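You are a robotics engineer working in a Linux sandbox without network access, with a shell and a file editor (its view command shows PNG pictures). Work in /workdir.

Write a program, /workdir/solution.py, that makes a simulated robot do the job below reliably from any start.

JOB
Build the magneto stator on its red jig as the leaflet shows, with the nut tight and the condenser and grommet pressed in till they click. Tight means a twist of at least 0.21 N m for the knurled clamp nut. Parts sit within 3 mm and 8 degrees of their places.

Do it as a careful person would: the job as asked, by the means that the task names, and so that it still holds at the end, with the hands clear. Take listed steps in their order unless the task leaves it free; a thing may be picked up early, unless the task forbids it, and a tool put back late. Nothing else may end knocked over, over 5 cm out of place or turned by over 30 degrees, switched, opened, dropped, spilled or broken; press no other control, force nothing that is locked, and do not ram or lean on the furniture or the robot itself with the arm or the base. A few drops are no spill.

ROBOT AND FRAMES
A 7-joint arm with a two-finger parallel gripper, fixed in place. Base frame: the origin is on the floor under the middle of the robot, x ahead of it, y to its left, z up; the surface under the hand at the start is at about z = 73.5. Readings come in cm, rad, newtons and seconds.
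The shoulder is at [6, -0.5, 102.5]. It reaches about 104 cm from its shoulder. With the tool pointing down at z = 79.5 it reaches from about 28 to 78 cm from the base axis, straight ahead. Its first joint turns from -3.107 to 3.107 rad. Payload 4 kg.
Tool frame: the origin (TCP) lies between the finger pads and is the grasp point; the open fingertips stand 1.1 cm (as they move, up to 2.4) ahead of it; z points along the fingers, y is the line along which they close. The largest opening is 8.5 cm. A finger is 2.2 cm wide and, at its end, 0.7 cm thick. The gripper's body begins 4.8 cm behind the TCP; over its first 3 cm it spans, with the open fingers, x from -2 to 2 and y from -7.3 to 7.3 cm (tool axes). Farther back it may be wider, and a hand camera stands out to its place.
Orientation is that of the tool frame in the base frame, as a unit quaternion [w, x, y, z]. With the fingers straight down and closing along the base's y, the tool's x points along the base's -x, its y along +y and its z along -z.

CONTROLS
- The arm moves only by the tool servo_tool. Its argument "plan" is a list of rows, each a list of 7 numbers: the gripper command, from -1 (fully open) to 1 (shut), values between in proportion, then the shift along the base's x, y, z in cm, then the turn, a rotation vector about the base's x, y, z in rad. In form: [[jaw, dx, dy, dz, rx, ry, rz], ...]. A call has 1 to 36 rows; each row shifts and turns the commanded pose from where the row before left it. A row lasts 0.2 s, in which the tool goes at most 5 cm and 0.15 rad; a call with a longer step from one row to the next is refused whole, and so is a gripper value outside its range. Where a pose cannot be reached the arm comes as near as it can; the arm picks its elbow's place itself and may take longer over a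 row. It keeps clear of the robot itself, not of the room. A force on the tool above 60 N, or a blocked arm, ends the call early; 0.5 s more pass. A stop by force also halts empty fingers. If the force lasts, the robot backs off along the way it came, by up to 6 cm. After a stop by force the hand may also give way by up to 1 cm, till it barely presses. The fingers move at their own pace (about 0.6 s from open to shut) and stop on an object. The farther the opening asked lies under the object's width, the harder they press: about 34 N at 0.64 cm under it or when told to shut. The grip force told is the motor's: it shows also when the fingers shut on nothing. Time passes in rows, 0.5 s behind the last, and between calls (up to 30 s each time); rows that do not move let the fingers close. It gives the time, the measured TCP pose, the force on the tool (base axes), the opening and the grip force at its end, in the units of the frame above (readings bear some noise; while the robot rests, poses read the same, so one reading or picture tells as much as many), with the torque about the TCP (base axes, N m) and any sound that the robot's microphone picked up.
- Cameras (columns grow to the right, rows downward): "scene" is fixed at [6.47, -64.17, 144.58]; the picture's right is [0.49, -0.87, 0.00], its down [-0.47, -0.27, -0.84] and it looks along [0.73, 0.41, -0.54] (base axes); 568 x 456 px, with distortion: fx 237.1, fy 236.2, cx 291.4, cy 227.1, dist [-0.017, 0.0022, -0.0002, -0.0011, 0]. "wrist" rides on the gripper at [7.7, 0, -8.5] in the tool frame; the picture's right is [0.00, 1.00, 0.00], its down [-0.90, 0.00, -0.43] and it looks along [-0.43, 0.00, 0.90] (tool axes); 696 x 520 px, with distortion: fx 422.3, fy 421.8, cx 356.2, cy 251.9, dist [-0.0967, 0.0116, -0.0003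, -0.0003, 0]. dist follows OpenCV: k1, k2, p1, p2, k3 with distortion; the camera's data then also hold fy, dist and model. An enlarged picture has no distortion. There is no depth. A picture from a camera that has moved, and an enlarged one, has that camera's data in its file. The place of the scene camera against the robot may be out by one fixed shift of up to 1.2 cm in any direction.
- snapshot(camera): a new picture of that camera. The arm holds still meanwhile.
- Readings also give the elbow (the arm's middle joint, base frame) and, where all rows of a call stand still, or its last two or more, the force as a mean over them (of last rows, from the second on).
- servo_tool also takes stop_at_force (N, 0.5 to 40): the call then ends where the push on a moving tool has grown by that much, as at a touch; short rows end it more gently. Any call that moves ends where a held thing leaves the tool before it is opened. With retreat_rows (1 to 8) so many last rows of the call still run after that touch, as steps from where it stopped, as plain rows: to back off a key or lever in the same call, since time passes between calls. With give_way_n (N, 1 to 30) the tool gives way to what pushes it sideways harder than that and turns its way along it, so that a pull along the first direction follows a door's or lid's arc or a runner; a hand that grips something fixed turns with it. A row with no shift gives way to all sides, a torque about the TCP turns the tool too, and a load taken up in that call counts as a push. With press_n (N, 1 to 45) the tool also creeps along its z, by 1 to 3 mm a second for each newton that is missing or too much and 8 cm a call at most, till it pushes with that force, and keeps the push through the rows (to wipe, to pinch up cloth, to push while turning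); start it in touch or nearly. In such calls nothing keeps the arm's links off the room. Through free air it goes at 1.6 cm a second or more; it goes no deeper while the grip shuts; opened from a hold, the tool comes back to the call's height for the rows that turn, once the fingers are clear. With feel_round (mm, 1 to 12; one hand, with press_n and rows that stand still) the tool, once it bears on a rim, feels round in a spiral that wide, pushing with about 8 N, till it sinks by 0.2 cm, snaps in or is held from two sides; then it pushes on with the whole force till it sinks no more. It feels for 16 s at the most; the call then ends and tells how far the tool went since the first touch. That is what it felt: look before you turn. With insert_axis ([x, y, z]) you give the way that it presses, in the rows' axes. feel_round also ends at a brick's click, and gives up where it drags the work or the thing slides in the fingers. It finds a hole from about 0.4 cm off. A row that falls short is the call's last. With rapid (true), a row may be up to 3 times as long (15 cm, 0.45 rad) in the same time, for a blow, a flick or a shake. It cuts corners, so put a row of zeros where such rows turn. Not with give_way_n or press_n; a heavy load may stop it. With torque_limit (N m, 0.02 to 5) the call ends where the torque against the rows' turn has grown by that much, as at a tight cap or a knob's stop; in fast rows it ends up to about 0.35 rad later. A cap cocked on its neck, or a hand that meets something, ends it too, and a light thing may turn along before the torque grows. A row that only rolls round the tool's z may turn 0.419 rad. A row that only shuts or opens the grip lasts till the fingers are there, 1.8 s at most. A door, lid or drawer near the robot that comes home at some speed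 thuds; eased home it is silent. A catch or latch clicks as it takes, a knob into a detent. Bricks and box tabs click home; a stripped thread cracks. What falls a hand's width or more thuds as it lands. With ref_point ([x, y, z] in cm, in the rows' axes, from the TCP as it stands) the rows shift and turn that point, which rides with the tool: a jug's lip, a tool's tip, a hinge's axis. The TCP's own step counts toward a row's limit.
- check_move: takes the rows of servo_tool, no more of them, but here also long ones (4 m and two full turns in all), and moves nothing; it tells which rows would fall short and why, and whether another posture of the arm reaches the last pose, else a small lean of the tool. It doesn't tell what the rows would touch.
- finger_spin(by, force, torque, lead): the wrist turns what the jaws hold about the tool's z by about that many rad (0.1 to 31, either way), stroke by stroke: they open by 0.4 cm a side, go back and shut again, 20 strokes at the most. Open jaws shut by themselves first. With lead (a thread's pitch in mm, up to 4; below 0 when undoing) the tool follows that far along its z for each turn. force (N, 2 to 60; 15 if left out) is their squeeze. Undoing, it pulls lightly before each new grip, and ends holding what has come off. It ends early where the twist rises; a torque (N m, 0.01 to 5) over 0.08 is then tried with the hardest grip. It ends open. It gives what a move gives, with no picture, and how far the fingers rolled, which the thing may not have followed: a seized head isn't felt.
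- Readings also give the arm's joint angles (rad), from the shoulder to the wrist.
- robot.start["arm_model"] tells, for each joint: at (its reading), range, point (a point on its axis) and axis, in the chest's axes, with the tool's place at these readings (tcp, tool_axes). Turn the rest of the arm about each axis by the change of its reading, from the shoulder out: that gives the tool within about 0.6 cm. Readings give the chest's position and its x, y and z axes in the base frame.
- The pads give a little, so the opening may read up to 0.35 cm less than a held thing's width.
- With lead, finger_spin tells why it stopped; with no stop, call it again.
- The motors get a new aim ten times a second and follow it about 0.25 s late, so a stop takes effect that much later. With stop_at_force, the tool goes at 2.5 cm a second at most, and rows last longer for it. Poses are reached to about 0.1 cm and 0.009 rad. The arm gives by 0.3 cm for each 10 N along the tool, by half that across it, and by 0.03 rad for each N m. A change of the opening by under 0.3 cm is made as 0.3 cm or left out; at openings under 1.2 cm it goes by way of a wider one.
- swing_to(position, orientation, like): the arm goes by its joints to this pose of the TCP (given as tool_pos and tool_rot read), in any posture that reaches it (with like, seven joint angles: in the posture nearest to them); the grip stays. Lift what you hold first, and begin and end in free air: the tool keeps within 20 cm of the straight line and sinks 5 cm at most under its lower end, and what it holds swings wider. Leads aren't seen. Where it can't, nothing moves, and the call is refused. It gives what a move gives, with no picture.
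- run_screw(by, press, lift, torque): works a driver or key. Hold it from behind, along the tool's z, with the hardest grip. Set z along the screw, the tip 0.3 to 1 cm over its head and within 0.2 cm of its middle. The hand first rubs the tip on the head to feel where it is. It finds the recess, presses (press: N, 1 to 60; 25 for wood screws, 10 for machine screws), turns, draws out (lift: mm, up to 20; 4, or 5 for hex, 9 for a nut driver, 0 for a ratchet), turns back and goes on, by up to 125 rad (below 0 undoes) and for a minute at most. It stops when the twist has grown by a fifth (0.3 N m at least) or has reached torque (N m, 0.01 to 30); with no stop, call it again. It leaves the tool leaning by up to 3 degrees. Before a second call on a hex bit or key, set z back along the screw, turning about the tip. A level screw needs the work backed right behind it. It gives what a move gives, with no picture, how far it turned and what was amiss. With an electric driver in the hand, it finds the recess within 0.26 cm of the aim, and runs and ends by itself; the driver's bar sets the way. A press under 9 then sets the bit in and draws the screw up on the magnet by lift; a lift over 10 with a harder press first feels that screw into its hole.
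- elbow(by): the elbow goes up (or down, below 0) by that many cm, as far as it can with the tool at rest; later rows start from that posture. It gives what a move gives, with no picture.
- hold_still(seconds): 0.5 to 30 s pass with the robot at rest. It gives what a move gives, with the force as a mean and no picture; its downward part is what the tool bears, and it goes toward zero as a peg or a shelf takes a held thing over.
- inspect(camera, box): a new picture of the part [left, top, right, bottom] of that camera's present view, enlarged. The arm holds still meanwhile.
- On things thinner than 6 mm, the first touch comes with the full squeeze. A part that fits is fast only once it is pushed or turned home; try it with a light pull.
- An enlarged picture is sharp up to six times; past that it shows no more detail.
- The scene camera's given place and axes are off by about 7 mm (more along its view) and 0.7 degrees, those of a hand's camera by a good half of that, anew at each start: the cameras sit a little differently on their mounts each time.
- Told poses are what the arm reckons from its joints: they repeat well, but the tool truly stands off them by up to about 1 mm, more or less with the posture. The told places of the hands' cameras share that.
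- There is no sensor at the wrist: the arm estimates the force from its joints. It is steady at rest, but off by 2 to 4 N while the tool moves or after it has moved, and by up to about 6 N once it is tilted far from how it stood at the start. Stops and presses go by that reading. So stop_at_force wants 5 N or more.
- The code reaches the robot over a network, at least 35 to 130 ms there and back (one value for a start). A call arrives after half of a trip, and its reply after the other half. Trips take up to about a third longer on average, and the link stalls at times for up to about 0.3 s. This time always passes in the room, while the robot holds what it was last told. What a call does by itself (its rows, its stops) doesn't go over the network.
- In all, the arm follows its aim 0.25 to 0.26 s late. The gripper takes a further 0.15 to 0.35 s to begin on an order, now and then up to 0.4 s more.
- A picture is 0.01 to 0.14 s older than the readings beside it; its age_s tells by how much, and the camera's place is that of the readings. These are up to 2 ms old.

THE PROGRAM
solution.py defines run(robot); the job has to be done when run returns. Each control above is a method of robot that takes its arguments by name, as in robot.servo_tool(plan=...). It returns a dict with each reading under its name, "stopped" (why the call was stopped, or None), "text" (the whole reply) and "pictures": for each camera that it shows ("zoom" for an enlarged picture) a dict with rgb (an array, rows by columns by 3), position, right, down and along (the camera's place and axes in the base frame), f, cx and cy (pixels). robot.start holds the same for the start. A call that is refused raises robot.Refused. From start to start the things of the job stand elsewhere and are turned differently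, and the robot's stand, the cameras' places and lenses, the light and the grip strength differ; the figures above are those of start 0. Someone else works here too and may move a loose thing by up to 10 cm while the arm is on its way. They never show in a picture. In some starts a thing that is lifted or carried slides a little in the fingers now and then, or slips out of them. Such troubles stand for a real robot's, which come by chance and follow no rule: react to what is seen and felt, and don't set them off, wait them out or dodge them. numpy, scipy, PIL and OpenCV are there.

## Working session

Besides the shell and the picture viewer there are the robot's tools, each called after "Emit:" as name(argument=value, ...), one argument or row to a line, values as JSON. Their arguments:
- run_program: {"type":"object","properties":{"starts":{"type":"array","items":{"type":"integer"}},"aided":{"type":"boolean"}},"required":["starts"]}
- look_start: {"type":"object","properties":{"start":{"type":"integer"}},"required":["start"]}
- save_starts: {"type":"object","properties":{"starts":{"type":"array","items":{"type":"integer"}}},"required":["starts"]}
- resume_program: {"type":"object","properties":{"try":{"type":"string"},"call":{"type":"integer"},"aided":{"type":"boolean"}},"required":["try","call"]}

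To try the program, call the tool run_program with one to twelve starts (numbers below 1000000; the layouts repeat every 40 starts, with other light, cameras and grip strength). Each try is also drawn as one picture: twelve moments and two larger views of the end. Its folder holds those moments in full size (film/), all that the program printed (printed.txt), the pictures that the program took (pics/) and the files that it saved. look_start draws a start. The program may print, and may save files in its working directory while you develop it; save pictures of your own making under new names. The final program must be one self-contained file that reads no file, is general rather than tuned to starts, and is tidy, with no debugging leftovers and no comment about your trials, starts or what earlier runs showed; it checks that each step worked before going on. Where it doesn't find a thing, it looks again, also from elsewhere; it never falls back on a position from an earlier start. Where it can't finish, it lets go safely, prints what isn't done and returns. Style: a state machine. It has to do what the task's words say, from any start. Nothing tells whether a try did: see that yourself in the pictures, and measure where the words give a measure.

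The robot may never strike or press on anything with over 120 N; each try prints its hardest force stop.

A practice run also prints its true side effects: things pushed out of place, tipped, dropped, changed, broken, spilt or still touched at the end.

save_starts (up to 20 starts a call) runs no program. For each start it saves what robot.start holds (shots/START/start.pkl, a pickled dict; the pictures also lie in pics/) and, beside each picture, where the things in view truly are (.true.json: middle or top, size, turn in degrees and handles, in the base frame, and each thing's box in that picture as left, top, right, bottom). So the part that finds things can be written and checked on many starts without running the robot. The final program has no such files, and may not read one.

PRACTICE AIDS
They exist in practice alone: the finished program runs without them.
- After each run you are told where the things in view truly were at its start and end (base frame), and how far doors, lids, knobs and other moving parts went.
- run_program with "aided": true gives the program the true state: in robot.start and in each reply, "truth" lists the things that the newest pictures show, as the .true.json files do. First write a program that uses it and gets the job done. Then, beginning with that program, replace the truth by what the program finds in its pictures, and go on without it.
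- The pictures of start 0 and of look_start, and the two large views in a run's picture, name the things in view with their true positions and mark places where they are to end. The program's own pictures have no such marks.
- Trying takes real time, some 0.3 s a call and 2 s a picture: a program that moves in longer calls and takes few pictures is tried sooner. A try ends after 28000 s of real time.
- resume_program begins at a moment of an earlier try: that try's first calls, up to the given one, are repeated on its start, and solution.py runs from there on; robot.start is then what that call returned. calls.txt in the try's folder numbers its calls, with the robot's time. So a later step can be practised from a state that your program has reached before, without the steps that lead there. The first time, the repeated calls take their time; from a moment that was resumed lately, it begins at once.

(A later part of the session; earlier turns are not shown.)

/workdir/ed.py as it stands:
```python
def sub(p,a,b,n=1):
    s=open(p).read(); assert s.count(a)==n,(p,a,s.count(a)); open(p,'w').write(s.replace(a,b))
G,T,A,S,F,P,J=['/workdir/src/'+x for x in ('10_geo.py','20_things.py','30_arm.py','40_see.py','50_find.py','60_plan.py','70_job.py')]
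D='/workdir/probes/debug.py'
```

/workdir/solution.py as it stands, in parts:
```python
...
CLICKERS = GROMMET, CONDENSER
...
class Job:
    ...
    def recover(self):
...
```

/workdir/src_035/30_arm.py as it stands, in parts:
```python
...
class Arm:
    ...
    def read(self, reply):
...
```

View /workdir/v/a.png

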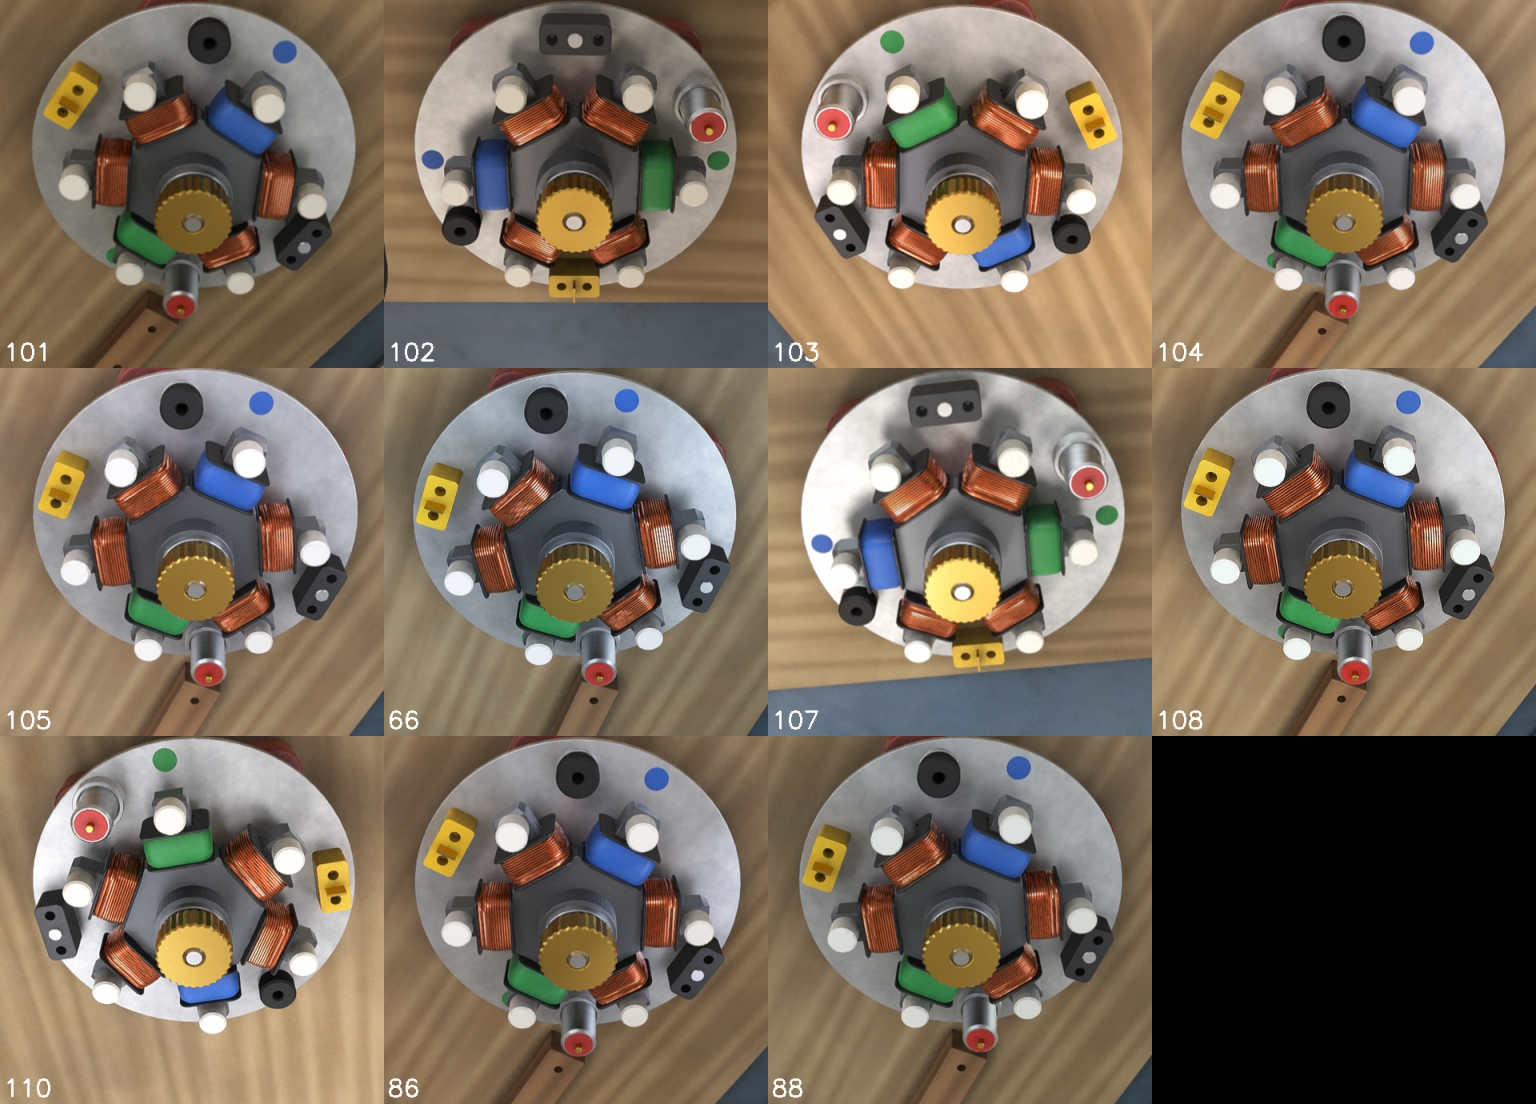

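```bash
cd /workdir; cat src/00_head.py src/30_arm.py; cat src/70_job.py | head -330
```

```text
"""Builds the magneto stator on its red jig, in the leaflet's order.

The hand's camera is calibrated on the jig and the fingers. Parts are found by their colours and
edges, matched against solid models. Each one is gripped, set down and gripped anew if it lies the
wrong way, lined up with its seat by sight, put in by feel and looked at before the next is fetched.
The state machine is the class Job at the end of the file.
"""
import math
from collections import Counter
from contextlib import suppress
from functools import cached_property, lru_cache
from itertools import product

import cv2
import numpy as np
from scipy.ndimage import gaussian_filter
from scipy.spatial.transform import Rotation

PI = np.pi
cv2.setNumThreads(1)




# ---------------------------------------------------------------- the arm

DOWN = rot_y(PI)
MOST_TILT = 1.06
UPPER_ARM, FOREARM, HAND_LENGTH = 42.08, 31.43, 30.95


def upright(pos, yaw, lean=(0, 0, 0)):
    """A tool pose with the fingers down, turned by yaw and then leaned by a rotation vector."""
    return frame(pos, lean) @ rot_z(yaw) @ DOWN


def yaw_and_lean(T):
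    lean = turn_between(-EZ, T[:3, 2])
    flat = turned(T, -lean)
    return np.arctan2(-flat[1, 0], -flat[0, 0]), lean


def tilt_of(T):
    return np.arccos(np.clip(-T[2, 2], -1, 1))


class Arm:
    """Moves the tool, and keeps the newest readings and the pose that the motors aim at."""

    def __init__(self, robot):
        self.robot, self.asked, self.clicked = robot, OPEN, False
        joints = np.array(robot.start['arm_model']['point']) + robot.start['chest position']
        self.shoulder = np.r_[joints[0, :2], joints[1, 2]]
        self.read(robot.start)

    def read(self, reply):
        w, x, y, z = reply['tool_rot']
        self.pose = self.aim = frame(reply['tool_pos'], Rotation.from_quat([x, y, z, w]).as_rotvec())
        self.width = float(reply['grip_width'])
        self.force = np.array(reply['contact_force'], float)
        self.joints = reply['joint angles']
        roll = self.joints[6] + PI
        self.roll = roll + wrap(self.posture(self.pose)[3] - roll)
        self.stopped = reply['stopped']
        heard = reply.get('heard', '')
        self.clicked = (self.clicked or 'snap' in heard or 'click' in heard) and 'pop' not in heard
        return not self.stopped

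    def call(self, control, **arguments):
        return self.read(getattr(self.robot, control)(**arguments))

    def posture(self, T):
        """With the elbow up: the wrist's distance, its bend, its twist and its roll (0 to 2 pi)."""
        x, z = T[:3, 0], T[:3, 2]
        to = T[:3, 3] - HAND_LENGTH * z - self.shoulder
        far = math.hypot(*to)
        along = to / far
        side = np.array([-to[1], to[0], 0]) / math.hypot(*to[:2])
        foot = (UPPER_ARM ** 2 - FOREARM ** 2 + far ** 2) / (2 * far)
        fore = (far - foot) * along - math.sqrt(max(UPPER_ARM ** 2 - foot ** 2, 0)) * cross(along, side)
        hinge = cross(fore, z)
        size = math.hypot(*hinge) + 1e-9
        return (far, math.atan2(size, fore @ z), math.acos(side @ hinge / size),
                math.atan2(-x @ hinge, x @ cross(hinge, z)) % (2 * PI))

    def reaches(self, T):
        far, bend, twist, _ = self.posture(T)
        return 26 < far < 71.7 and 0.1 + 0.25 * twist < bend < 1.95 and twist < 1.8

    def passes(self, T):
        far, bend, twist, _ = self.posture(T)
        return 25 < far < 72.7 and 0.05 + 0.15 * twist < bend < 2.0 and twist < 1.9

    def awkward(self, T):
        """Grows as the pose nears the end of the last joint's range, or a stretched arm or wrist."""
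        far, bend, _, roll = self.posture(T)
        return 5 * max(abs(roll - PI) - 2.8, 0) + 0.3 * max(far - 68, 0) + 5 * max(0.6 - bend, 0)

    def roll_to(self, goal, roll):
        """The roll with which to arrive at the goal from this roll, and the effort of it."""
        end = self.posture(goal)[3]
        return min(((abs(e - roll) + 12 * max(abs(e - PI) - 2.95, 0), e)
                    for e in (end - 2 * PI, end, end + 2 * PI)))[::-1]

    def effort(self, goal):
        return self.roll_to(goal, self.roll)[1]

    def between(self, start, roll, goal):
        """The straight way to the goal that the last joint can follow, and the angle turned on it."""
        (yaw0, lean0), (yaw1, lean1) = yaw_and_lean(start), yaw_and_lean(goal)
        a, b = start[:3, 3], goal[:3, 3]
        bearings = [np.arctan2(*(p - self.shoulder)[1::-1]) for p in (a, b)]
        swing = self.roll_to(goal, roll)[0] - roll + bearings[1] - bearings[0]
        swing += wrap(yaw1 - yaw0 - swing)
        return (lambda s: upright(a + (b - a) * s, yaw0 + swing * s, lean0 + (lean1 - lean0) * s),
                np.hypot(swing, 1.2 * norm(lean1 - lean0)))

    def path(self, goals, state=None, step=4.6):
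        """Poses, a row apart, that lead through the goals."""
        (pose, roll), poses = state or (self.aim, self.roll), []
        for goal in goals:
            way, angle = self.between(pose, roll, goal)
            rows = max(gap(pose, goal)[0] / step, angle / 0.13)
            speeds = np.r_[0.5, np.ones(int(np.ceil(rows)) - 1), 0.5] if rows > 0.5 else np.ones(1)
            poses += [way(s) for s in np.cumsum(speeds) / speeds.sum()]
            pose, roll = goal, self.roll_to(goal, roll)[0]
        return poses

    def follow(self, poses, **options):
        """Runs through the poses; False if the move was stopped."""
        jaw = float(np.clip(1 - 2 * self.asked / OPEN, -1, 1))
        for k in range(0, len(poses), 36):
            some = poses[k:k + 36]
            rows = [[jaw, *np.r_[b[:3, 3] - a[:3, 3], turn_of(b @ inv(a))].round(5).tolist()]
                    for a, b in zip([self.aim, *some], some)]
            if not self.call('servo_tool', plan=rows, **options):
                return False
            off = step_between(some[-1], self.pose)
            if norm(off[:3]) < 0.25 and norm(off[3:]) < 0.03 and 'press_n' not in options:
                self.aim = stepped(some[-1], off * 0.2 * (norm(self.force) < 5))
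        return True

    def move(self, *goals, step=4.6, **options):
        return self.follow(self.path(goals, step=step), **options)

    def face_front(self):
        """Swings the arm round if its shoulder faces backward, where the first joint soon runs out."""
        bearing = np.arctan2(*(self.pose[:3, 3] - self.shoulder)[1::-1])
        if abs(self.joints[0] - bearing) > PI / 2:
            x, y, z, w = Rotation.from_matrix(self.pose[:3, :3]).as_quat()
            self.call('swing_to', position=self.pose[:3, 3].tolist(), orientation=[w, x, y, z],
                      like=[bearing, 0.4, 0, 1.4, 0, 1.3, self.posture(self.pose)[3] - PI])

    def creep(self, goal, force=6, step=0.12):
        """Moves slowly; returns whether something was met on the way."""
        return not self.move(goal, step=step, stop_at_force=force)

    def grip(self, width):
        """Opens or shuts the fingers to that width; 0 squeezes."""
        self.asked = width
        self.follow([self.aim])

    def feel(self):
        """Feels round for the hole that the held part bears beside, and pushes it down into it."""
        self.follow([self.aim] * 2, press_n=10, feel_round=2, insert_axis=[0, 0, -1])

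    def wiggle(self, way):
        """Circles twice about a level direction while leaning lightly along it."""
        middle = moved(self.aim, 0.08 * way)
        ring = [moved(middle, 0.16 * (np.cos(a) * cross(EZ, way) + np.sin(a) * EZ)) for a in np.arange(16) * PI / 4]
        self.follow(ring + [middle])

    def bear_down(self, force):
        """Keeps up a push straight down. A loaded arm gives outward, so it is aimed a little inward."""
        way = unit(0.25 * unit((self.shoulder - self.pose[:3, 3]) * (1, 1, 0)) - EZ)
        return self.follow([self.aim] * 4, press_n=force, insert_axis=way.tolist())

    def meets_twist(self, torque):
        """Whether a short, slow turn to the right meets that much torque."""
        self.follow([turned(self.aim, -0.02 * k * EZ) for k in range(1, 19)], torque_limit=torque)
        return 'torque' in str(self.stopped)


# ---------------------------------------------------------------- the job

NUT_TWIST, STROKE = 0.3, 2.5
CLICKERS = GROMMET, CONDENSER
SIDESTEPS = 0.22 * np.array([(0, 0), (0, -1), (1, 0), (-1, 0), (0, 1)])


class GiveUp(Exception):
    """The job can't be finished."""


class Setback(Exception):
    """A step went wrong and has to be tried again."""


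def red_patches(view, z):
    """Jig poses for the red patches in a view, with how far each is from the jig's size."""
    r, g, b = np.moveaxis(view.smooth + 4, 2, 0)
    red = ((r > 1.55 * g) & (g < 1.45 * b) & (r > 1.4 * b)).astype(np.uint8)
    count, label = cv2.connectedComponents(cv2.morphologyEx(red, cv2.MORPH_CLOSE, np.ones((5, 5))))
    patches = [np.argwhere(label == k)[:, ::-1] for k in range(1, count)]
    boxes = [cv2.minAreaRect(view.ground(uv, z)[:, :2].astype(np.float32)) for uv in patches if len(uv) > 40]
    return [(norm(np.array(sides) - 12), frame((*middle, z + 1.2), EZ * np.radians(angle)))
            for middle, sides, angle in boxes]


class Job:
    """The state machine: each state is a method that returns the next state."""

    def __init__(self, robot):
        self.arm = Arm(robot)
        self.eyes = Eyes(self.arm)
        self.rng = np.random.default_rng(0)
        self.bench = self.overview = self.seat = self.target = None
        self.part = self.grip = self.guess = self.lost_at = None
        self.tries, self.shunned, self.cramped, self.trouble = Counter(), [], [], ''
        self.reviewed = False
        self.mishaps = Setback, robot.Refused, ValueError, IndexError, cv2.error

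    def run(self):
        state = self.find_jig
        while state:
            try:
                state = state()
            except self.mishaps as setback:
                self.trouble, state = str(setback), self.recover
            except GiveUp as reason:
                self.trouble, state = str(reason), self.give_up

    def attempt(self, what, most):
        """Counts a try for the present seat; returns how many went before it."""
        self.tries[self.seat, what] += 1
        if self.tries[self.seat, what] > most:
            raise GiveUp(f'too many tries at {what}')
        return self.tries[self.seat, what] - 1

    # ------------------------------------------------------------ moving and looking

    def planner(self, target=None):
        return Planner(self.arm, self.bench, target)

    def held(self):
        return self.grip.part(self.arm.pose)

    def holds(self):
        return self.grip and abs(self.arm.width - self.grip.width + 0.1) < 0.45

    def check_hold(self):
        if self.grip and not self.holds():
            raise Setback('the part has left the fingers')

    def let_go(self, play=0.45):
        self.part, width, self.grip = self.held(), self.grip.width, None
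        self.arm.grip(width + 2 * play)

    def go(self, goal):
        """Travels to the goal, clear of everything."""
        load = apply(inv(self.grip.at), self.grip.kind.model.skin[0][::4]) if self.grip else NOTHING
        poses = self.planner().route(goal, load)
        if poses is None:
            raise Setback('no free way')
        if self.arm.follow(poses) and gap(self.arm.pose, goal)[0] > 0.25:
            self.arm.move(goal)
        self.check_hold()
        off, askew = gap(self.arm.pose, goal)
        if self.arm.stopped or off > 0.4 or askew > 0.06:
            raise Setback('the arm did not arrive')

    def rise(self, height):
        self.arm.move(moved(self.arm.aim, EZ * height), step=2.5)

    def withdraw(self):
        """Draws the held part from under the plate or out of its seat, if need be, and lifts it clear."""
        seat, part = self.target, self.held()
        out = self.bench.way_out(part)
        if out.any():
            self.arm.creep(moved(self.arm.aim, out + 0.3 * unit(out + EZ * norm(out))), 10, 0.3)
        elif seat.engages(part):
            if self.arm.creep(moved(self.arm.aim, -seat.way * (seat.run + 0.5 - seat.short(part))), 25, 0.3):
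                self.check_hold()
                return False
        self.arm.move(moved(self.arm.aim, 3 * EZ), step=1.0)
        self.check_hold()
        return True

    def look(self, point, radius, count=2, distance=24, whim=0.0):
        """Views of the point from several sides; whim makes the choice of sides less regular."""
        self.arm.asked, views, planner = OPEN, [], self.planner()
        for _ in range(count):
            options = planner.outlooks(self.eyes, point, distance)
            costs = [cost + whim * self.rng.random() +
                     sum(12 * max(0.5 - norm(way - unit(v.eye - point)), 0) for v in views)
                     for cost, _, way in options]
            goal = next((options[k][1] for k in np.argsort(costs)[:12] if planner.route(options[k][1])), None)
            if goal is not None:
                self.go(goal)
                views.append(self.eyes.snap(point, radius))
        return views

    def jig_has_shifted(self):
        """Looks whether the jig still stands where it did, and if not, notes its new place."""
        return self.bench.find_shifted_jig(self.look(self.bench.jig.pose[:3, 3], 14, 2, 34), [])

    def refit_grip(self, view):
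        """Measures how the held part sits in the fingers, where it may have slid.

        One view tells little along its rays, so there the likeliest shift is taken: hardly any
        for a part that sits firm, and one up or down for a part that has slid.
        """
        view.width, part = self.grip.width, self.grip.part(view.tool)
        model, about = part.kind.model, moved(view.tool, part.middle - view.tool[:3, 3])
        swing = 1 / max(1, model.radius / 2)
        firm = Fit([view], model, part.pose, 0.3, (),
                   trust(part.pose, about, (0.12, 0.04, 0.05), (0.02, 0.06 * swing, 0.02)))
        slid = Fit([view], model, part.pose, 0.9, (),
                   trust(part.pose, about, (0.4, 0.05, 0.4), (0.04, 0.3 * swing, 0.05)))
        fit = slid if slid.support > firm.support + 0.1 else firm
        if fit.support > 0.55:
            ray, off = unit(part.middle - view.eye), apply(fit.pose, model.middle) - part.middle
            slide = max(norm(cross(off, ray)) - 0.08, 0)
            firmly = ray / np.array([0.06 + slide, 0.06 + slide, 0.035 + 5 * slide]) ** 2
            back = firmly @ off / (firmly @ ray + (4 * model.radius) ** 2)
            self.grip.at = inv(moved(fit.pose, -back * ray)) @ view.tool
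        return fit.support > 0.55

    # ------------------------------------------------------------ getting to know the bench

    def find_jig(self):
        n = self.attempt('finding the jig', 9)
        bearing = (0, -0.6, 0.6)[n % 3] + 0.25 * (n // 3)
        point = np.r_[(self.arm.shoulder + apply(rot_z(bearing), (55 - 5 * (n // 3), 0, 0)))[:2], TABLE_TOP]
        self.arm.asked, self.eyes.mount = OPEN, CAMERA
        self.arm.face_front()
        self.arm.move(self.eyes.viewpoint(point, bearing + 0.2, 46, 0.3))
        self.overview = self.eyes.snap()
        patches = [(miss, pose) for miss, pose in red_patches(self.overview, TABLE_TOP + 3)
                   if norm((pose[:3, 3] - self.arm.shoulder)[:2]) < 75]
        miss, self.guess = min(patches, key=lambda patch: patch[0], default=(9, None))
        return self.calibrate if miss < 3 + n // 3 else self.find_jig

    def calibrate(self):
        jig, arm, eyes, views = self.guess, self.arm, self.eyes, []
        point = jig[:3, 3]
        bearing = np.arctan2(*(point - arm.shoulder)[1::-1])
        for yaw, slant, side in ((0.2, 0.15, -0.24), (0.2, 0.55, 0.24), (1.7, 0.45, 0),
                                 (3.3, 0.15, 0.24), (3.3, 0.4, -0.24)):
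            arm.move(eyes.viewpoint(point, bearing + yaw, 25.5, slant, side))
            views.append(eyes.snap(point, 7.5))
        held = trust(jig, jig, 1, (0.01, 0.01, 0.2))
        poses = [Fit(views, JIG, jig @ rot_z(k * PI / 2), 1.5, held=held).pose for k in range(4)]
        jig = max(poses, key=lambda pose: sum(
            np.log(sample(v.smooth, v.pixels(apply(pose @ TRIANGLE, [[[0, 0, 0]]])))[0, 0, 1] + 20) for v in views))
        arm.move(eyes.viewpoint(apply(jig, (-16, 0, TABLE_Z)), bearing + 1.7, 30, 0.1))
        finger_views = []
        for width in (5.0, 2.0):
            arm.grip(width)
            finger_views.append(eyes.snap(apply(arm.pose, (0, 0, 0.5)), 3.0))
        jig = eyes.calibrate(views, finger_views, jig)
        if Fit(views, JIG, jig, 0.05, held=trust(jig, jig, 0.002, 0.0005)).support < 0.75:
            return self.find_jig
        self.bench = Bench(jig, views)
        return self.survey

    def survey(self):
        """Looks over the whole bench, cell by cell; farther out from the third time on."""
        n, bench, seen = self.attempt('searching the bench', 4), self.bench, []
        xs, ys = ((-15, 1, 17), (27, 9, -9, -27)) if n < 2 else ((-30, -13, 4, 20), range(45, -46, -18))
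        for row, y in enumerate(ys):
            for x in xs[::-1 if row % 2 else 1]:
                point = apply(bench.board, (x, y, BOARD_Z))
                seen += [(view, point) for view in self.look(point, 11.5, 1, 36, n + bool(self.seat))]
        if not self.seat:
            bench.find_leaflet([self.overview] + [v for v, point in seen if apply(inv(bench.leaflet), point)[0] > -9])
        bench.loose = []
        for view, point in seen:
            bench.study([view], point, 12.5, afresh=False)
        return self.choose if self.seat else self.next_seat

    # ------------------------------------------------------------ getting a part

    def next_seat(self):
        seats = self.bench.seats
        self.seat = self.target = next((seat for seat in seats if not seat.filled), None)
        self.shunned, self.cramped, self.lost_at = [], [], None
        if not self.reviewed and self.seat in (None, next((s for s in seats if s.kind is PEG), None)):
            return self.review
        if not self.seat:
            return self.finish
        return self.check if self.seat.tried else self.choose

    def choose(self):
        """Settles on the loose part to fetch next."""
        def merit(part):
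            return (min(part.score / part.kind.model.radius ** 2, 5.5) + 0.5 * part.flips +
                    4 * self.bench.aloft(part.middle) - 0.01 * norm(part.middle - self.arm.pose[:3, 3]) -
                    2 * sum(norm(part.middle - place) < 1 for place in self.cramped))

        right = [part for part in self.bench.loose if part.kind is self.seat.kind]
        if self.lost_at is not None or not right:
            return self.search
        self.part = max(right, key=merit)
        return self.locate

    def search(self):
        """Looks for a missing part: round where it was last, among doubtful finds, then everywhere.

        Everywhere means in turn the bench, the stator and the part's own seat.
        """
        self.attempt('finding it', 30)
        bench, point, self.lost_at = self.bench, self.lost_at, None
        if point is not None:
            point[2] = bench.board[2, 3] + BOARD_Z
            bench.study(self.look(point, 13, 1, 38, 1), point, 14)
            close = bench.seats[0].filled and norm(point - bench.jig.pose[:3, 3]) < 18
            return self.search_stator if close and bench.lacks(self.seat.kind) > 0 else self.choose
        doubtful = [part for part in bench.loose + bench.lumps if part.views < 2 and self.seat.kind in part.rivals
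                    and (part in bench.lumps or bench.lacks(part.kind) < 0)]
        if not doubtful:
            n = self.attempt('searching everywhere', 12)
            return (self.survey, self.search_stator if bench.seats[0].filled else self.survey, self.check)[n % 3]
        part = min(doubtful, key=lambda part: part.score / part.kind.model.radius ** 2)
        part.views = 2
        bench.study(self.look(part.middle, part.kind.model.radius + 3.5), part.middle, part.kind.model.radius + 2)
        return self.choose

    def search_stator(self):
        """Looks on top of the stator, then goes round it, looking under its rim."""
        n, bench = self.attempt('searching the stator', 8), self.bench
        bench.study_stator(self.look(bench.jig.pose[:3, 3] + 2 * EZ, 8, 3, 27, 2 * min(n, 2)))
        for pole in POLES:
            if bench.lacks(self.seat.kind) > 0:
                point = apply(bench.jig.pose @ pole @ rot_z(n * PI / 6), (RIM, 0, BOARD_Z))
                bench.study(self.look(point + 2 * EZ, 7, 1, 27, min(n, 2)), point, 5, afresh=False)
        return self.choose

    def locate(self):
        """Takes a close look at the chosen part and at what lies round it."""
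        n = self.attempt('looking at it', 60)
        kind, point, radius = self.part.kind, self.part.middle, self.part.kind.model.radius + 3
        bench, views = self.bench, self.look(point, radius + 0.5, 2, 22 + radius * 0.6, min(n / 4, 2))
        found = bench.study_stator(views) if bench.aloft(point) else bench.study(views, point, radius - 1)
        found = [part for part in found if part.kind is kind]
        if not found:
            self.lost_at = point
            return self.choose
        self.part = min(found, key=lambda part: norm(part.middle - point))
        return self.pick if norm(self.part.middle - point) < 2 else self.locate

    def pick(self):
        self.attempt('picking it up', 24)
        arm, part = self.arm, self.part
        planner = self.planner(part)
        choice = planner.pick(part, self.seat if part.kind is self.seat.kind else None, self.shunned)
        if not choice and self.attempt('finding a hold on it', 24) % 2 == 0:
            choice = planner.clutch(part, self.shunned)
        if not choice:
            return self.make_room
        grip, play = choice
        tool = part.pose @ grip.at
        up = -tool[:3, 2] if planner.relief.cellar else unit(EZ - tool[2, 1] * tool[:3, 1])
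        self.shunned.append(tool)
        arm.asked = grip.width + 2 * play
        self.go(moved(tool, 3.2 * up))
        view = self.eyes.snap(part.middle, part.kind.model.radius + 0.8)
        held = trust(part.pose, frame(part.middle), (0.08, 0.08, 0.01), (0.004, 0.004, 0.04))
        fit = Fit([view], part.kind.model, part.pose, 0.3, self.bench.standing()[1:], held)
        if fit.seen > 3 * part.kind.model.radius:
            if fit.support < 0.5 or Part(part.kind, fit.pose).miss(part.pose)[0] > 0.35:
                return self.locate
            part.pose = Part(part.kind, fit.pose).like(part.pose)
        tool = part.pose @ grip.at
        arm.move(moved(tool, 2.2 * up))
        arm.creep(tool, 7, 0.3)
        if gap(arm.pose, tool)[0] > 0.25:
            raise Setback('the fingers met something')
        grip.at = stepped(grip.at, step_between(tool, arm.pose) * (1, 0, 1, 0, 1, 0))
        arm.grip(0)
        if not grip.square and arm.width > 1:
            grip.width = arm.width
        self.grip, self.target = grip, self.seat
        self.bench.loose.remove(part)
        self.check_hold()
        if not self.withdraw():
            return self.insert
        self.shunned.pop()
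        return self.carry

    def make_room(self):
        """Turns to a neighbour that is in the fingers' way, if there is one."""
        n, part = self.attempt('making room to grip it', 12), self.part
        self.cramped.append(part.middle)
        near = [other for other in self.bench.loose if other is not part and
                norm(other.middle - part.middle) < other.kind.model.radius + part.kind.model.radius + 1 + n]
        near = [other for other in near if all(norm(other.middle - place) > 1 for place in self.cramped)]
        if not near or part.kind is not self.seat.kind:
            return self.nudge
        self.part = min(near, key=lambda other: norm(other.middle - part.middle) - other.kind.model.radius)
        return self.locate

    def nudge(self):
        """Drags a part that can't be gripped where it lies out into the open, under the fingertips."""
        arm, part = self.arm, self.part
        plan = self.planner(part).drag(part, self.rng)
        if plan:
            tool, way = plan
            arm.asked = 0
            self.go(moved(tool, 2 * EZ))
            arm.creep(moved(tool, -0.4 * EZ), 5)
```

```bash
cd /workdir; sed -n 330,600p src/70_job.py
```

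```text
            arm.creep(moved(tool, -0.4 * EZ), 5)
            arm.move(moved(arm.aim, way), step=0.25, press_n=6)
            self.rise(4)
            part.pose = moved(part.pose, way / 2)
        return self.choose

    def carry(self):
        """Takes the held part over its seat if it can go in as it is held."""
        self.attempt('carrying it', 24)
        planner, grip = self.planner(), self.grip
        entry = planner.entry([self.seat], grip) or planner.entry(self.bench.stopovers(grip.kind), grip)
        if not entry:
            return self.set_down
        seat, pose = entry
        self.target = seat
        self.go(moved(pose, EZ * (2.6 if seat.kind in COILS else 1.2) - seat.way * (seat.run + 0.3)) @ grip.at)
        return self.align

    def set_down(self):
        """Puts the held part on a free spot, as near to upright as the grip allows."""
        arm, grip = self.arm, self.grip
        rest = self.planner().rest_pose(grip, self.seat if grip.kind is self.seat.kind else None)
        if not rest:
            raise Setback('no free spot')
        pose, drop = rest
        pose = moved(pose, EZ * drop)
        self.go(moved(pose, 2 * EZ) @ grip.at)
        self.refit_grip(self.eyes.snap(self.held().middle, grip.kind.model.radius + 0.9))
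        pose = Part(grip.kind, pose).like(self.held().pose)
        arm.move(moved(pose, 0.7 * EZ) @ grip.at)
        arm.creep(moved(pose, EZ * (0 if drop > 0.2 else -0.4)) @ grip.at, 5, 0.08)
        self.check_hold()
        return self.leave

    def leave(self):
        """Lets go of a part that is to be picked up again."""
        self.let_go()
        self.rise(4)
        self.bench.loose.append(self.part)
        if self.tries[self.seat, 'fitting it']:
            self.jig_has_shifted()
        return self.locate if self.part.kind is self.seat.kind else self.choose

    # ------------------------------------------------------------ building it in

    def align(self):
        """Brings the held part to the mouth of its seat, by views that show them both."""
        arm, bench, seat, grip = self.arm, self.bench, self.target, self.grip
        for n in range(4):
            view = self.eyes.snap(self.held().middle - EZ * (n == 0), max(grip.kind.model.radius, 3.2) + 0.5)
            if not self.refit_grip(view):
                self.withdraw()
                return self.set_down
            load = [grip.part(view.tool).solid]
            shows = bench.refit([view], seat.carrier, load) or grip.kind.is_wide
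            if not shows and bench.find_shifted_jig([self.eyes.snap()], load):
                self.rise(3)
                return self.carry
            pose = seat.like(self.held().pose)
            tool = moved(pose, -seat.way * (seat.run + 0.3)) @ grip.at
            off, askew = gap(arm.aim, tool)
            if n == 0:
                if self.planner().seat_costs(seat, pose, grip.at[None], grip.width, 0, 0.25) == np.inf:
                    self.rise(2)
                    return self.carry if self.attempt('finding room for the fingers', 9) % 2 == 0 else self.set_down
                arm.move(moved(tool, EZ * (arm.aim[2, 3] - tool[2, 3])))
            touched = arm.creep(tool, 7, 0.4)
            self.check_hold()
            if touched:
                raise Setback('the part met something')
            if off < 0.12 and askew < 0.03:
                break
        return self.insert

    def work_on(self, end):
        """Wiggles a coil that has caught on its pole's tip; failing that, starts afresh a little to each side."""
        arm, seat = self.arm, self.target
        for aside, again in product(SIDESTEPS, (False, True)):
            if not self.holds() or seat.takes(self.held()):
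                break
            if aside.any() and not again:
                aim = moved(end, seat.pose[:3, 1:3] @ aside)
                arm.move(moved(aim, -seat.way * (seat.run + 0.2 - seat.spare)), step=0.5)
                if not arm.creep(aim, 7, 0.1):
                    break
            arm.wiggle(seat.way)
            arm.creep(moved(arm.aim, seat.way * ((end - arm.aim)[:3, 3] @ seat.way)), 7, 0.1)

    def enter(self):
        """Slides the held part into its seat, seeking the way in where it catches; False if none is found."""
        arm, seat = self.arm, self.target
        beyond = 0.25 if seat.kind is NUT or not seat.spare else 0
        end = moved(seat.like(self.held().pose), seat.way * (beyond - seat.spare)) @ self.grip.at
        arm.creep(end, 7, 0.1)
        if seat.kind in COILS:
            self.work_on(end)
        elif self.holds() and not seat.takes(self.held()):
            arm.feel()
            self.check_hold()
            self.refit_grip(self.eyes.snap(self.held().middle, seat.kind.model.radius + 0.9))
        self.check_hold()
        return seat.takes(self.held())

    def insert(self):
        arm, seat = self.arm, self.target
        n, arm.clicked = self.attempt('fitting it' if seat is self.seat else 'standing it in the rack', 9), False
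        if not self.enter() and self.withdraw():
            return self.set_down if n % 3 == 2 or seat.kind in COILS else self.carry
        if seat is not self.seat:
            return self.leave
        seat.tried = True
        if seat.kind is NUT:
            return self.tighten
        if seat.kind in CLICKERS:
            self.click_home()
        self.let_go(0.3)
        self.rise(4)
        seat.locked = seat.kind in CLICKERS and arm.clicked
        return self.push_coil if seat.kind in COILS else self.check

    def click_home(self):
        """Presses harder and harder till the part clicks, then eases off."""
        for force in (22, 29, 36, 43):
            if not self.arm.bear_down(force) or self.arm.clicked:
                break
        self.arm.bear_down(8)

    def push_coil(self):
        """Pushes the coil home with a finger on either side of its pole."""
        arm, seat = self.arm, self.seat
        n = self.attempt('pushing it home', 5)
        yaw, arm.asked = np.arctan2(seat.way[1], seat.way[0]), 1.95
        home = seat.middle - seat.way * 1.85 + EZ * (tip(arm.asked) - 0.25)
        start = self.planner().handiest([upright(home - seat.way * (seat.run - 0.6), yaw + a) for a in (0, PI)])
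        self.go(moved(start, 2.5 * EZ))
        if arm.creep(start, 7, 0.5):
            raise Setback('the fingers met something')
        arm.creep(moved(start, seat.way * seat.run), 7 + 3 * n, 0.15)
        arm.move(moved(arm.aim, -seat.way * 0.5))
        self.rise(5)
        return self.check

    def press(self):
        """Pushes the part down into its seat with the fingertips."""
        arm, seat = self.arm, self.seat
        n = self.attempt('pressing it in', 4)
        arm.asked = 0
        top = apply(self.part.pose, seat.kind.model.corners)[:, 2].max() + tip(0)
        tool = self.planner().handiest([upright((*seat.middle[:2], top), yaw) for yaw in np.arange(12) * PI / 6])
        self.go(moved(tool, EZ))
        arm.clicked = seat.locked
        arm.creep(moved(tool, -0.5 * EZ), 6, 0.12)
        if seat.kind in CLICKERS:
            self.click_home()
        else:
            arm.bear_down(8 + 6 * n)
        self.rise(5)
        seat.locked = seat.kind in CLICKERS and arm.clicked
        return self.check

    def tighten(self):
        """Spins the nut down by strokes about the middle of the wrist's range; makes sure it takes the twist."""
        arm, seat, width = self.arm, self.seat, NUT.pinches[0][1]
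        self.attempt('tightening it', 4)
        self.grip, lowest = None, seat.middle[2] - 0.35 + tip(width)
        for n in range(26):
            arm.call('finger_spin', by=STROKE, force=20, torque=NUT_TWIST + 0.05, lead=1.25)
            firm, arm.asked = 'twist' in str(arm.stopped), width + 1.4
            if arm.width < 1:
                break
            yaw = yaw_and_lean(arm.pose)[0] + PI + STROKE / 2 - arm.posture(arm.pose)[3]
            arm.move(upright((*seat.middle[:2], max(lowest, arm.pose[2, 3] - 0.06)), yaw))
            if firm or n > 18:
                arm.grip(0)
                seat.locked = arm.meets_twist(NUT_TWIST)
                arm.grip(width + 1.4)
                if seat.locked:
                    break
        self.rise(5)
        return self.check

    def check(self):
        """Looks whether the part sits in its seat, and if not, what it needs."""
        seat, bench = self.seat, self.bench
        n = self.attempt('checking it', 16)
        for whim in (min(n, 2), 3, 3):
            views = self.look(seat.middle, max(seat.kind.model.radius, 3.5) + 0.5, 2, 24, whim)
            shows = bench.refit(views, seat.carrier, [seat.solid])
            self.part = bench.seated(views, seat)
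            if self.part:
                break
            if not shows and self.jig_has_shifted():
                return self.check
        else:
            seat.tried, self.lost_at = False, seat.middle if seat.tried else None
            return self.choose
        short, pushes = seat.short(self.part), self.tries[seat, 'pressing it in']
        if seat.kind in CLICKERS:
            seat.locked |= short < 0.1 and pushes > 1
        home = short < (0.36 if seat.kind.is_wide else 0.22 + 0.04 * pushes)
        if home and (seat.locked or seat.kind not in (NUT, *CLICKERS)):
            if seat.kind.is_wide:
                seat.pose = moved(self.part.pose, seat.way * short)
            seat.filled, self.reviewed = True, False
            return self.next_seat
        if seat.kind in COILS:
            return self.push_coil
        if seat.kind not in (PLATE, CORE, WASHER, NUT):
            return self.press
        bench.loose.append(self.part)
        seat.tried = False
        return self.pick

    def review(self):
        """Looks the stator over from all round: what no longer sits right is checked again."""
        self.attempt('looking the stator over', 5)
        bench = self.bench
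        views = self.look(bench.jig.pose[:3, 3] + 2 * EZ, 8.5, 3, 27)
        if not bench.refit(views, bench.seats[1], []) and self.jig_has_shifted():
            return self.review
        bench.refit(views, bench.seats[0], [])
        for seat in bench.seats:
            if seat.filled and not seat.kind.is_wide and seat.kind is not WASHER:
                part = bench.seated(views, seat)
                seat.filled = bool(part) and seat.short(part) < 0.25
        self.reviewed = True
        return self.next_seat

    # ------------------------------------------------------------ setbacks and endings

    def recover(self):
        self.attempt(f'getting on after "{self.trouble}"', 10)
        self.attempt('getting on after setbacks', 30)
        if self.holds():
            return self.carry if self.withdraw() else self.insert
        if self.grip:
            self.lost_at, self.grip = self.held().middle, None
            self.seat.tried |= norm((self.lost_at - self.seat.middle)[:2]) < 3
        self.rise(4)
        if not self.seat:
            return self.find_jig if not self.bench else self.next_seat if self.bench.loose else self.survey
        return self.check if self.seat.tried else self.choose

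    def give_up(self):
        with suppress(*self.mishaps):
            if self.holds() and self.withdraw():
                self.set_down()
        with suppress(*self.mishaps):
            if self.holds():
                self.arm.creep(moved(self.arm.aim, -20 * EZ), 5, 0.2)
                self.let_go()
            self.rise(8)
        left = [seat.kind.name for seat in self.bench.seats if not seat.filled] if self.bench else ['everything']
        print(f'Stopped: {self.trouble}. Not done: {", ".join(left) or "the last check"}.')

    def finish(self):
        self.rise(5)
        print('The stator is built.')


def run(robot):
    Job(robot).run()
```

```bash
cd /workdir; cat runs/035_start88/printed.txt | tail -30; ls runs/035_start88; cat probes/debug.py | head -80
```

```text
The stator is built.
filled 20 sim 1438 real 3108 cpu 185
calls.txt
film
film.png
fit
log.txt
pics
printed.txt
solution.py
state.pkl


# ======== development harness (not part of the final program)
import os, time, re, pickle, traceback
np.set_printoptions(suppress=True, precision=2, linewidth=200)
_START = int(re.findall(r'start(\d+)', os.getcwd())[-1]) if re.findall(r'start(\d+)', os.getcwd()) else -1
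_LOG = open('log.txt', 'w', buffering=1)
_T = dict(t=0.0, n=0, pic=0, calls=0, t0=time.time(), job=None)
def log(*a):
    _T['lines'] = _T.get('lines', 0) + 1
    if _T['lines'] > 12000: raise RuntimeError('log cap')
    print('%6.1f' % _T['t'], *a, file=_LOG)
def _jig(p):
    j = _T['job']
    return apply(inv(j.bench.board), p) if j and j.bench else np.asarray(p)
_KEYS = set()
class _Robot:
    def __init__(s, r): s.r, s.start, s.Refused = r, r.start, r.Refused
    def __getattr__(s, name):
        def call(**k):
            _T['calls'] += 1
            r = getattr(s.r, name)(**k)
            if name in ('inspect', 'snapshot'): return r
            _T['t'] = r.get('time_s', _T['t'])
            o = {a: (np.round(b, 2) if a == 'insert_axis' else b) for a, b in k.items() if a != 'plan'}
            tx = r['text']
            extra = ' | '.join(l for l in tx.split('\n') if l.strip() and not re.match(r'(time_s|tool_pos|tool_rot|contact_force|moment|grip_width|finger_force|joint angles|elbow|chest)', l))
            if 'tool_pos' in r:
                log('    #%d %s %d' % (_T['calls'], name[:6], len(k.get('plan', []))), o or '', _jig(r['tool_pos']), 'F', np.round(r['contact_force'], 0), 'w', r['grip_width'], 'e%.0f' % r['elbow'][2], 'q7 %.1f' % r['joint angles'][6], extra[:420])
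            return r
        return call
_fit0 = Fit.__init__
def _fit(self, views, model, pose, reach, others=(), held=None):
    import sys
    who = sys._getframe(1).f_code.co_name
    _fit0(self, views, model, pose, reach, others, held)
    if who in ('fit_from', 'polish', 'calibrate', '<listcomp>', 'find_leaflet', 'lay_flat', '<genexpr>'): return
    _T['n'] += 1
    a, b = apply(pose, model.middle), apply(self.pose, model.middle)
    R = views[0].tool[:3, :3] if who == 'refit_grip' else np.eye(3)
    log('   fit%d %s sup %.2f seen %.0f' % (_T['n'], who, self.support, self.seen), 'shift', (b - a) @ R, 'turn', np.degrees(turn_of(self.pose @ inv(pose)) @ R).round(1))
    ims = []
    for v, e, sc in zip(views, self.edges, self.scores):
        im = (255 * (v.rgb[..., ::-1] / 255.) ** 0.8).astype(np.uint8).copy()
        for (u, w), s in zip(e.uv, sc): cv2.circle(im, (int(u * 8), int(w * 8)), 9, (0, 255, 0) if s > .15 else (0, 0, 255), -1, cv2.LINE_AA, 3)
        cv2.putText(im, '%d %s' % (_T['n'], who), (5, 25), 0, 0.9, (0, 255, 255), 2); ims.append(cv2.resize(im, (696, 520)))
    os.makedirs('fit', exist_ok=True); cv2.imwrite('fit/%03d.jpg' % _T['n'], np.hstack(ims[:2]))
Fit.__init__ = _fit
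def _desc(p): return '%s %s t%.0f s%.0f/%.2f' % (p.kind.name, _jig(p.middle).round(1), np.degrees(np.arccos(np.clip(p.pose[2, 2], -1, 1))), getattr(p, 'score', 0), getattr(p, 'support', 0))
_study0 = Bench.study
def _study(self, views, point, radius, *a, **k):
    r = _study0(self, views, point, radius, *a, **k)
    if r or len(views) > 1: log('   study', '; '.join(_desc(p) for p in r))
    return r
Bench.study = _study
_stu1 = Bench.study_stator
def _stu(self, views):
    r = _stu1(self, views); log('   study stator', '; '.join(_desc(p) for p in r)); return r
Bench.study_stator = _stu
_pick0 = Planner.pick
def _pick(self, part, seat, *a, **k):
    r = _pick0(self, part, seat, *a, **k)
    if r and 'least' not in k:
        g = r[0]; pin = [q for q in part.kind.pinches if q[1] == g.width][0]; o = apply(inv(g.at), pin[0][:3, 3]); T = part.pose @ g.at
        log('   plan w%.2f tilt%.0f cam%s u%.2f d%.2f play%.2f' % (g.width, np.degrees(tilt_of(T)), 'hi' if T[2, 0] > 0 else 'lo', o[0], tip(g.width) - o[2], r[1]))
    return r
Planner.pick = _pick
_cl0 = Planner.clutch
def _cl(self, part, *a):
    r = _cl0(self, part, *a); log('   clutch', r and ('w%.2f tilt%.0f' % (r[0].width, np.degrees(tilt_of(part.pose @ r[0].at))), r[0].at[:3, 1])); return r
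Planner.clutch = _cl
def _wrap(name):
    f = getattr(Job, name)
    def g(self):
        log(name.upper(), self.seat.kind.name if self.seat else '', self.trouble if name in ('recover', 'give_up') else '', 'p%d' % _T['pic'], '(real %.0f cpu %.0f)' % (time.time() - _T['t0'], time.process_time()) if name == 'next_seat' else '')
        _dump()
        if _T['t'] > _CAP: raise RuntimeError('time cap')
        try:
            return f(self)
        except (ValueError, IndexError, cv2.error):
```

```bash
cd /workdir; sed -n 25,60p runs/035_start102/calls.txt | cut -c1-260; grep -ci thud runs/035_start102/calls.txt; grep -n "thud" runs/035_start102/log.txt | cut -c1-300; grep -n "RECOVER" runs/035_start102/log.txt | cut -c1-200
```

```text
25 39.0 s servo_tool
26 39.1 s inspect
27 40.8 s servo_tool
28 41.0 s inspect
29 42.5 s servo_tool
30 42.7 s inspect
31 45.1 s servo_tool
32 45.2 s inspect
33 47.2 s servo_tool
34 47.4 s inspect
35 49.2 s servo_tool
36 49.4 s inspect
37 52.1 s servo_tool
38 52.2 s inspect
39 54.8 s servo_tool
40 55.0 s inspect
41 57.1 s servo_tool
42 57.3 s inspect
43 87.3 s servo_tool
44 87.5 s inspect
45 90.5 s servo_tool
46 90.6 s inspect
47 96.8 s servo_tool
48 97.0 s inspect
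49 98.0 s servo_tool
50 100.4 s servo_tool
51 102.2 s servo_tool
52 103.6 s servo_tool
53 105.6 s servo_tool
54 107.0 s servo_tool
55 111.2 s servo_tool
56 111.4 s inspect
57 114.6 s servo_tool
58 114.8 s inspect
59 117.5 s servo_tool
60 117.7 s inspect
0
53: 105.6     #53 servo_ 10  [ 5.83 18.55  9.64] F [-1.  0.  0.] w 0.0 e124 q7 -0.3 joints allow a turn about the tool's z of: [2.967, -3.491] | heard: thud | stopped in row 5: the held thing left the tool; the commanded pose is now the measured one
54: 105.6 RECOVER back plate the part has left the fingers p23 
109: 187.9 RECOVER core the part has left the fingers p34 
800:1280.4 RECOVER peg the part has left the fingers p153 
1089:1640.1 RECOVER condenser the part has left the fingers p209 
```

```bash
cd /workdir; cat src/*.py > /tmp/final.py; python3 -m pyflakes /tmp/final.py; awk 'length>120' /tmp/final.py | wc -l; grep -n "open(\|imwrite\|pickle\|truth\|print(" /tmp/final.py; python3 - <<'E'
import ast,re
s=open('/tmp/final.py').read(); t=ast.parse(s)
names=[n.name for n in ast.walk(t) if isinstance(n,(ast.FunctionDef,ast.ClassDef))]
for n in ast.walk(t):
    if isinstance(n,ast.Assign) and n.col_offset==0:
        for tg in n.targets:
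            names+= [x.id for x in ast.walk(tg) if isinstance(x,ast.Name)]
for n in set(names):
    if len(re.findall(r'\b'+n+r'\b',s))<2: print('unused',n)
E
grep -n "#" /tmp/final.py | cut -c1-160; diff -r src src_035 && echo same
```

```text
0
2367:        print(f'Stopped: {self.trouble}. Not done: {", ".join(left) or "the last check"}.')
2371:        print('The stator is built.')
23:# ---------------------------------------------------------------- frames (4 x 4, cm and rad)
114:# ---------------------------------------------------------------- solid models
258:# ---------------------------------------------------------------- the things of the job (cm)
272:# The jig's frame: on the post's axis, on top of the grey disc, with the white triangle at -x.
297:# Room that the test rig, its leads and the rag take up beside the board.
304:# The leaflet's frame: on the table, in the middle of its lower edge; it leans back along x.
511:# ---------------------------------------------------------------- the hand, in the tool's frame
566:# ---------------------------------------------------------------- the arm
725:# ---------------------------------------------------------------- pictures and edge fitting
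971:# ---------------------------------------------------------------- finding loose parts
973:# A colour is (warmth, tint, light): log ratios red to blue, green to both, and brightness, each
974:# counted from the board's. Each stuff has a line through the colours it takes on in light and
975:# shade, and a spread round that line.
993:# The most that a wrong colour counts against each stuff: chrome mirrors what lies round it.
1527:# ---------------------------------------------------------------- planning grips and ways
1787:# ---------------------------------------------------------------- the job
1843:    # ------------------------------------------------------------ moving and looking
1932:    # ------------------------------------------------------------ getting to know the bench
1985:    # ------------------------------------------------------------ getting a part
2157:    # ------------------------------------------------------------ building it in
2342:    # ------------------------------------------------------------ setbacks and endings
same
python3.13: No module named pyflakes
```

```bash
cd /workdir; python3 - <<'E'
from ed import *
sub(J,"""        if seat.kind in CLICKERS:
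            seat.locked |= short < 0.1 and pushes > 1
""","""        if seat.kind in CLICKERS and not seat.locked and short < 0.1 and pushes > 1:
            print(f'The {seat.kind.name} sits home after the firmest push, though no click was heard.')
            seat.locked = True
""")
sub(J,"""    def recover(self):
""","""    def recover(self):
        print(f'Setback at the {self.seat.kind.name if self.seat else "bench"}: {self.trouble}.')
""")
E
diff -r src src_035; cat src/*.py > solution.py; python3 -c "import solution; print(solution.run)"; awk 'length>120' solution.py | wc -l; cp -r src src_036; df -h /workdir | tail -1; du -sh runs
```

```text
diff -r src/70_job.py src_035/70_job.py
527,529c527,528
<         if seat.kind in CLICKERS and not seat.locked and short < 0.1 and pushes > 1:
<             print(f'The {seat.kind.name} sits home after the firmest push, though no click was heard.')
<             seat.locked = True
---
>         if seat.kind in CLICKERS:
>             seat.locked |= short < 0.1 and pushes > 1
562d560
<         print(f'Setback at the {self.seat.kind.name if self.seat else "bench"}: {self.trouble}.')
<function run at 0x7f2a7836a7a0>
0
/dev/vda        252G  7.0G   75G   9% /
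5.4G	runs
```

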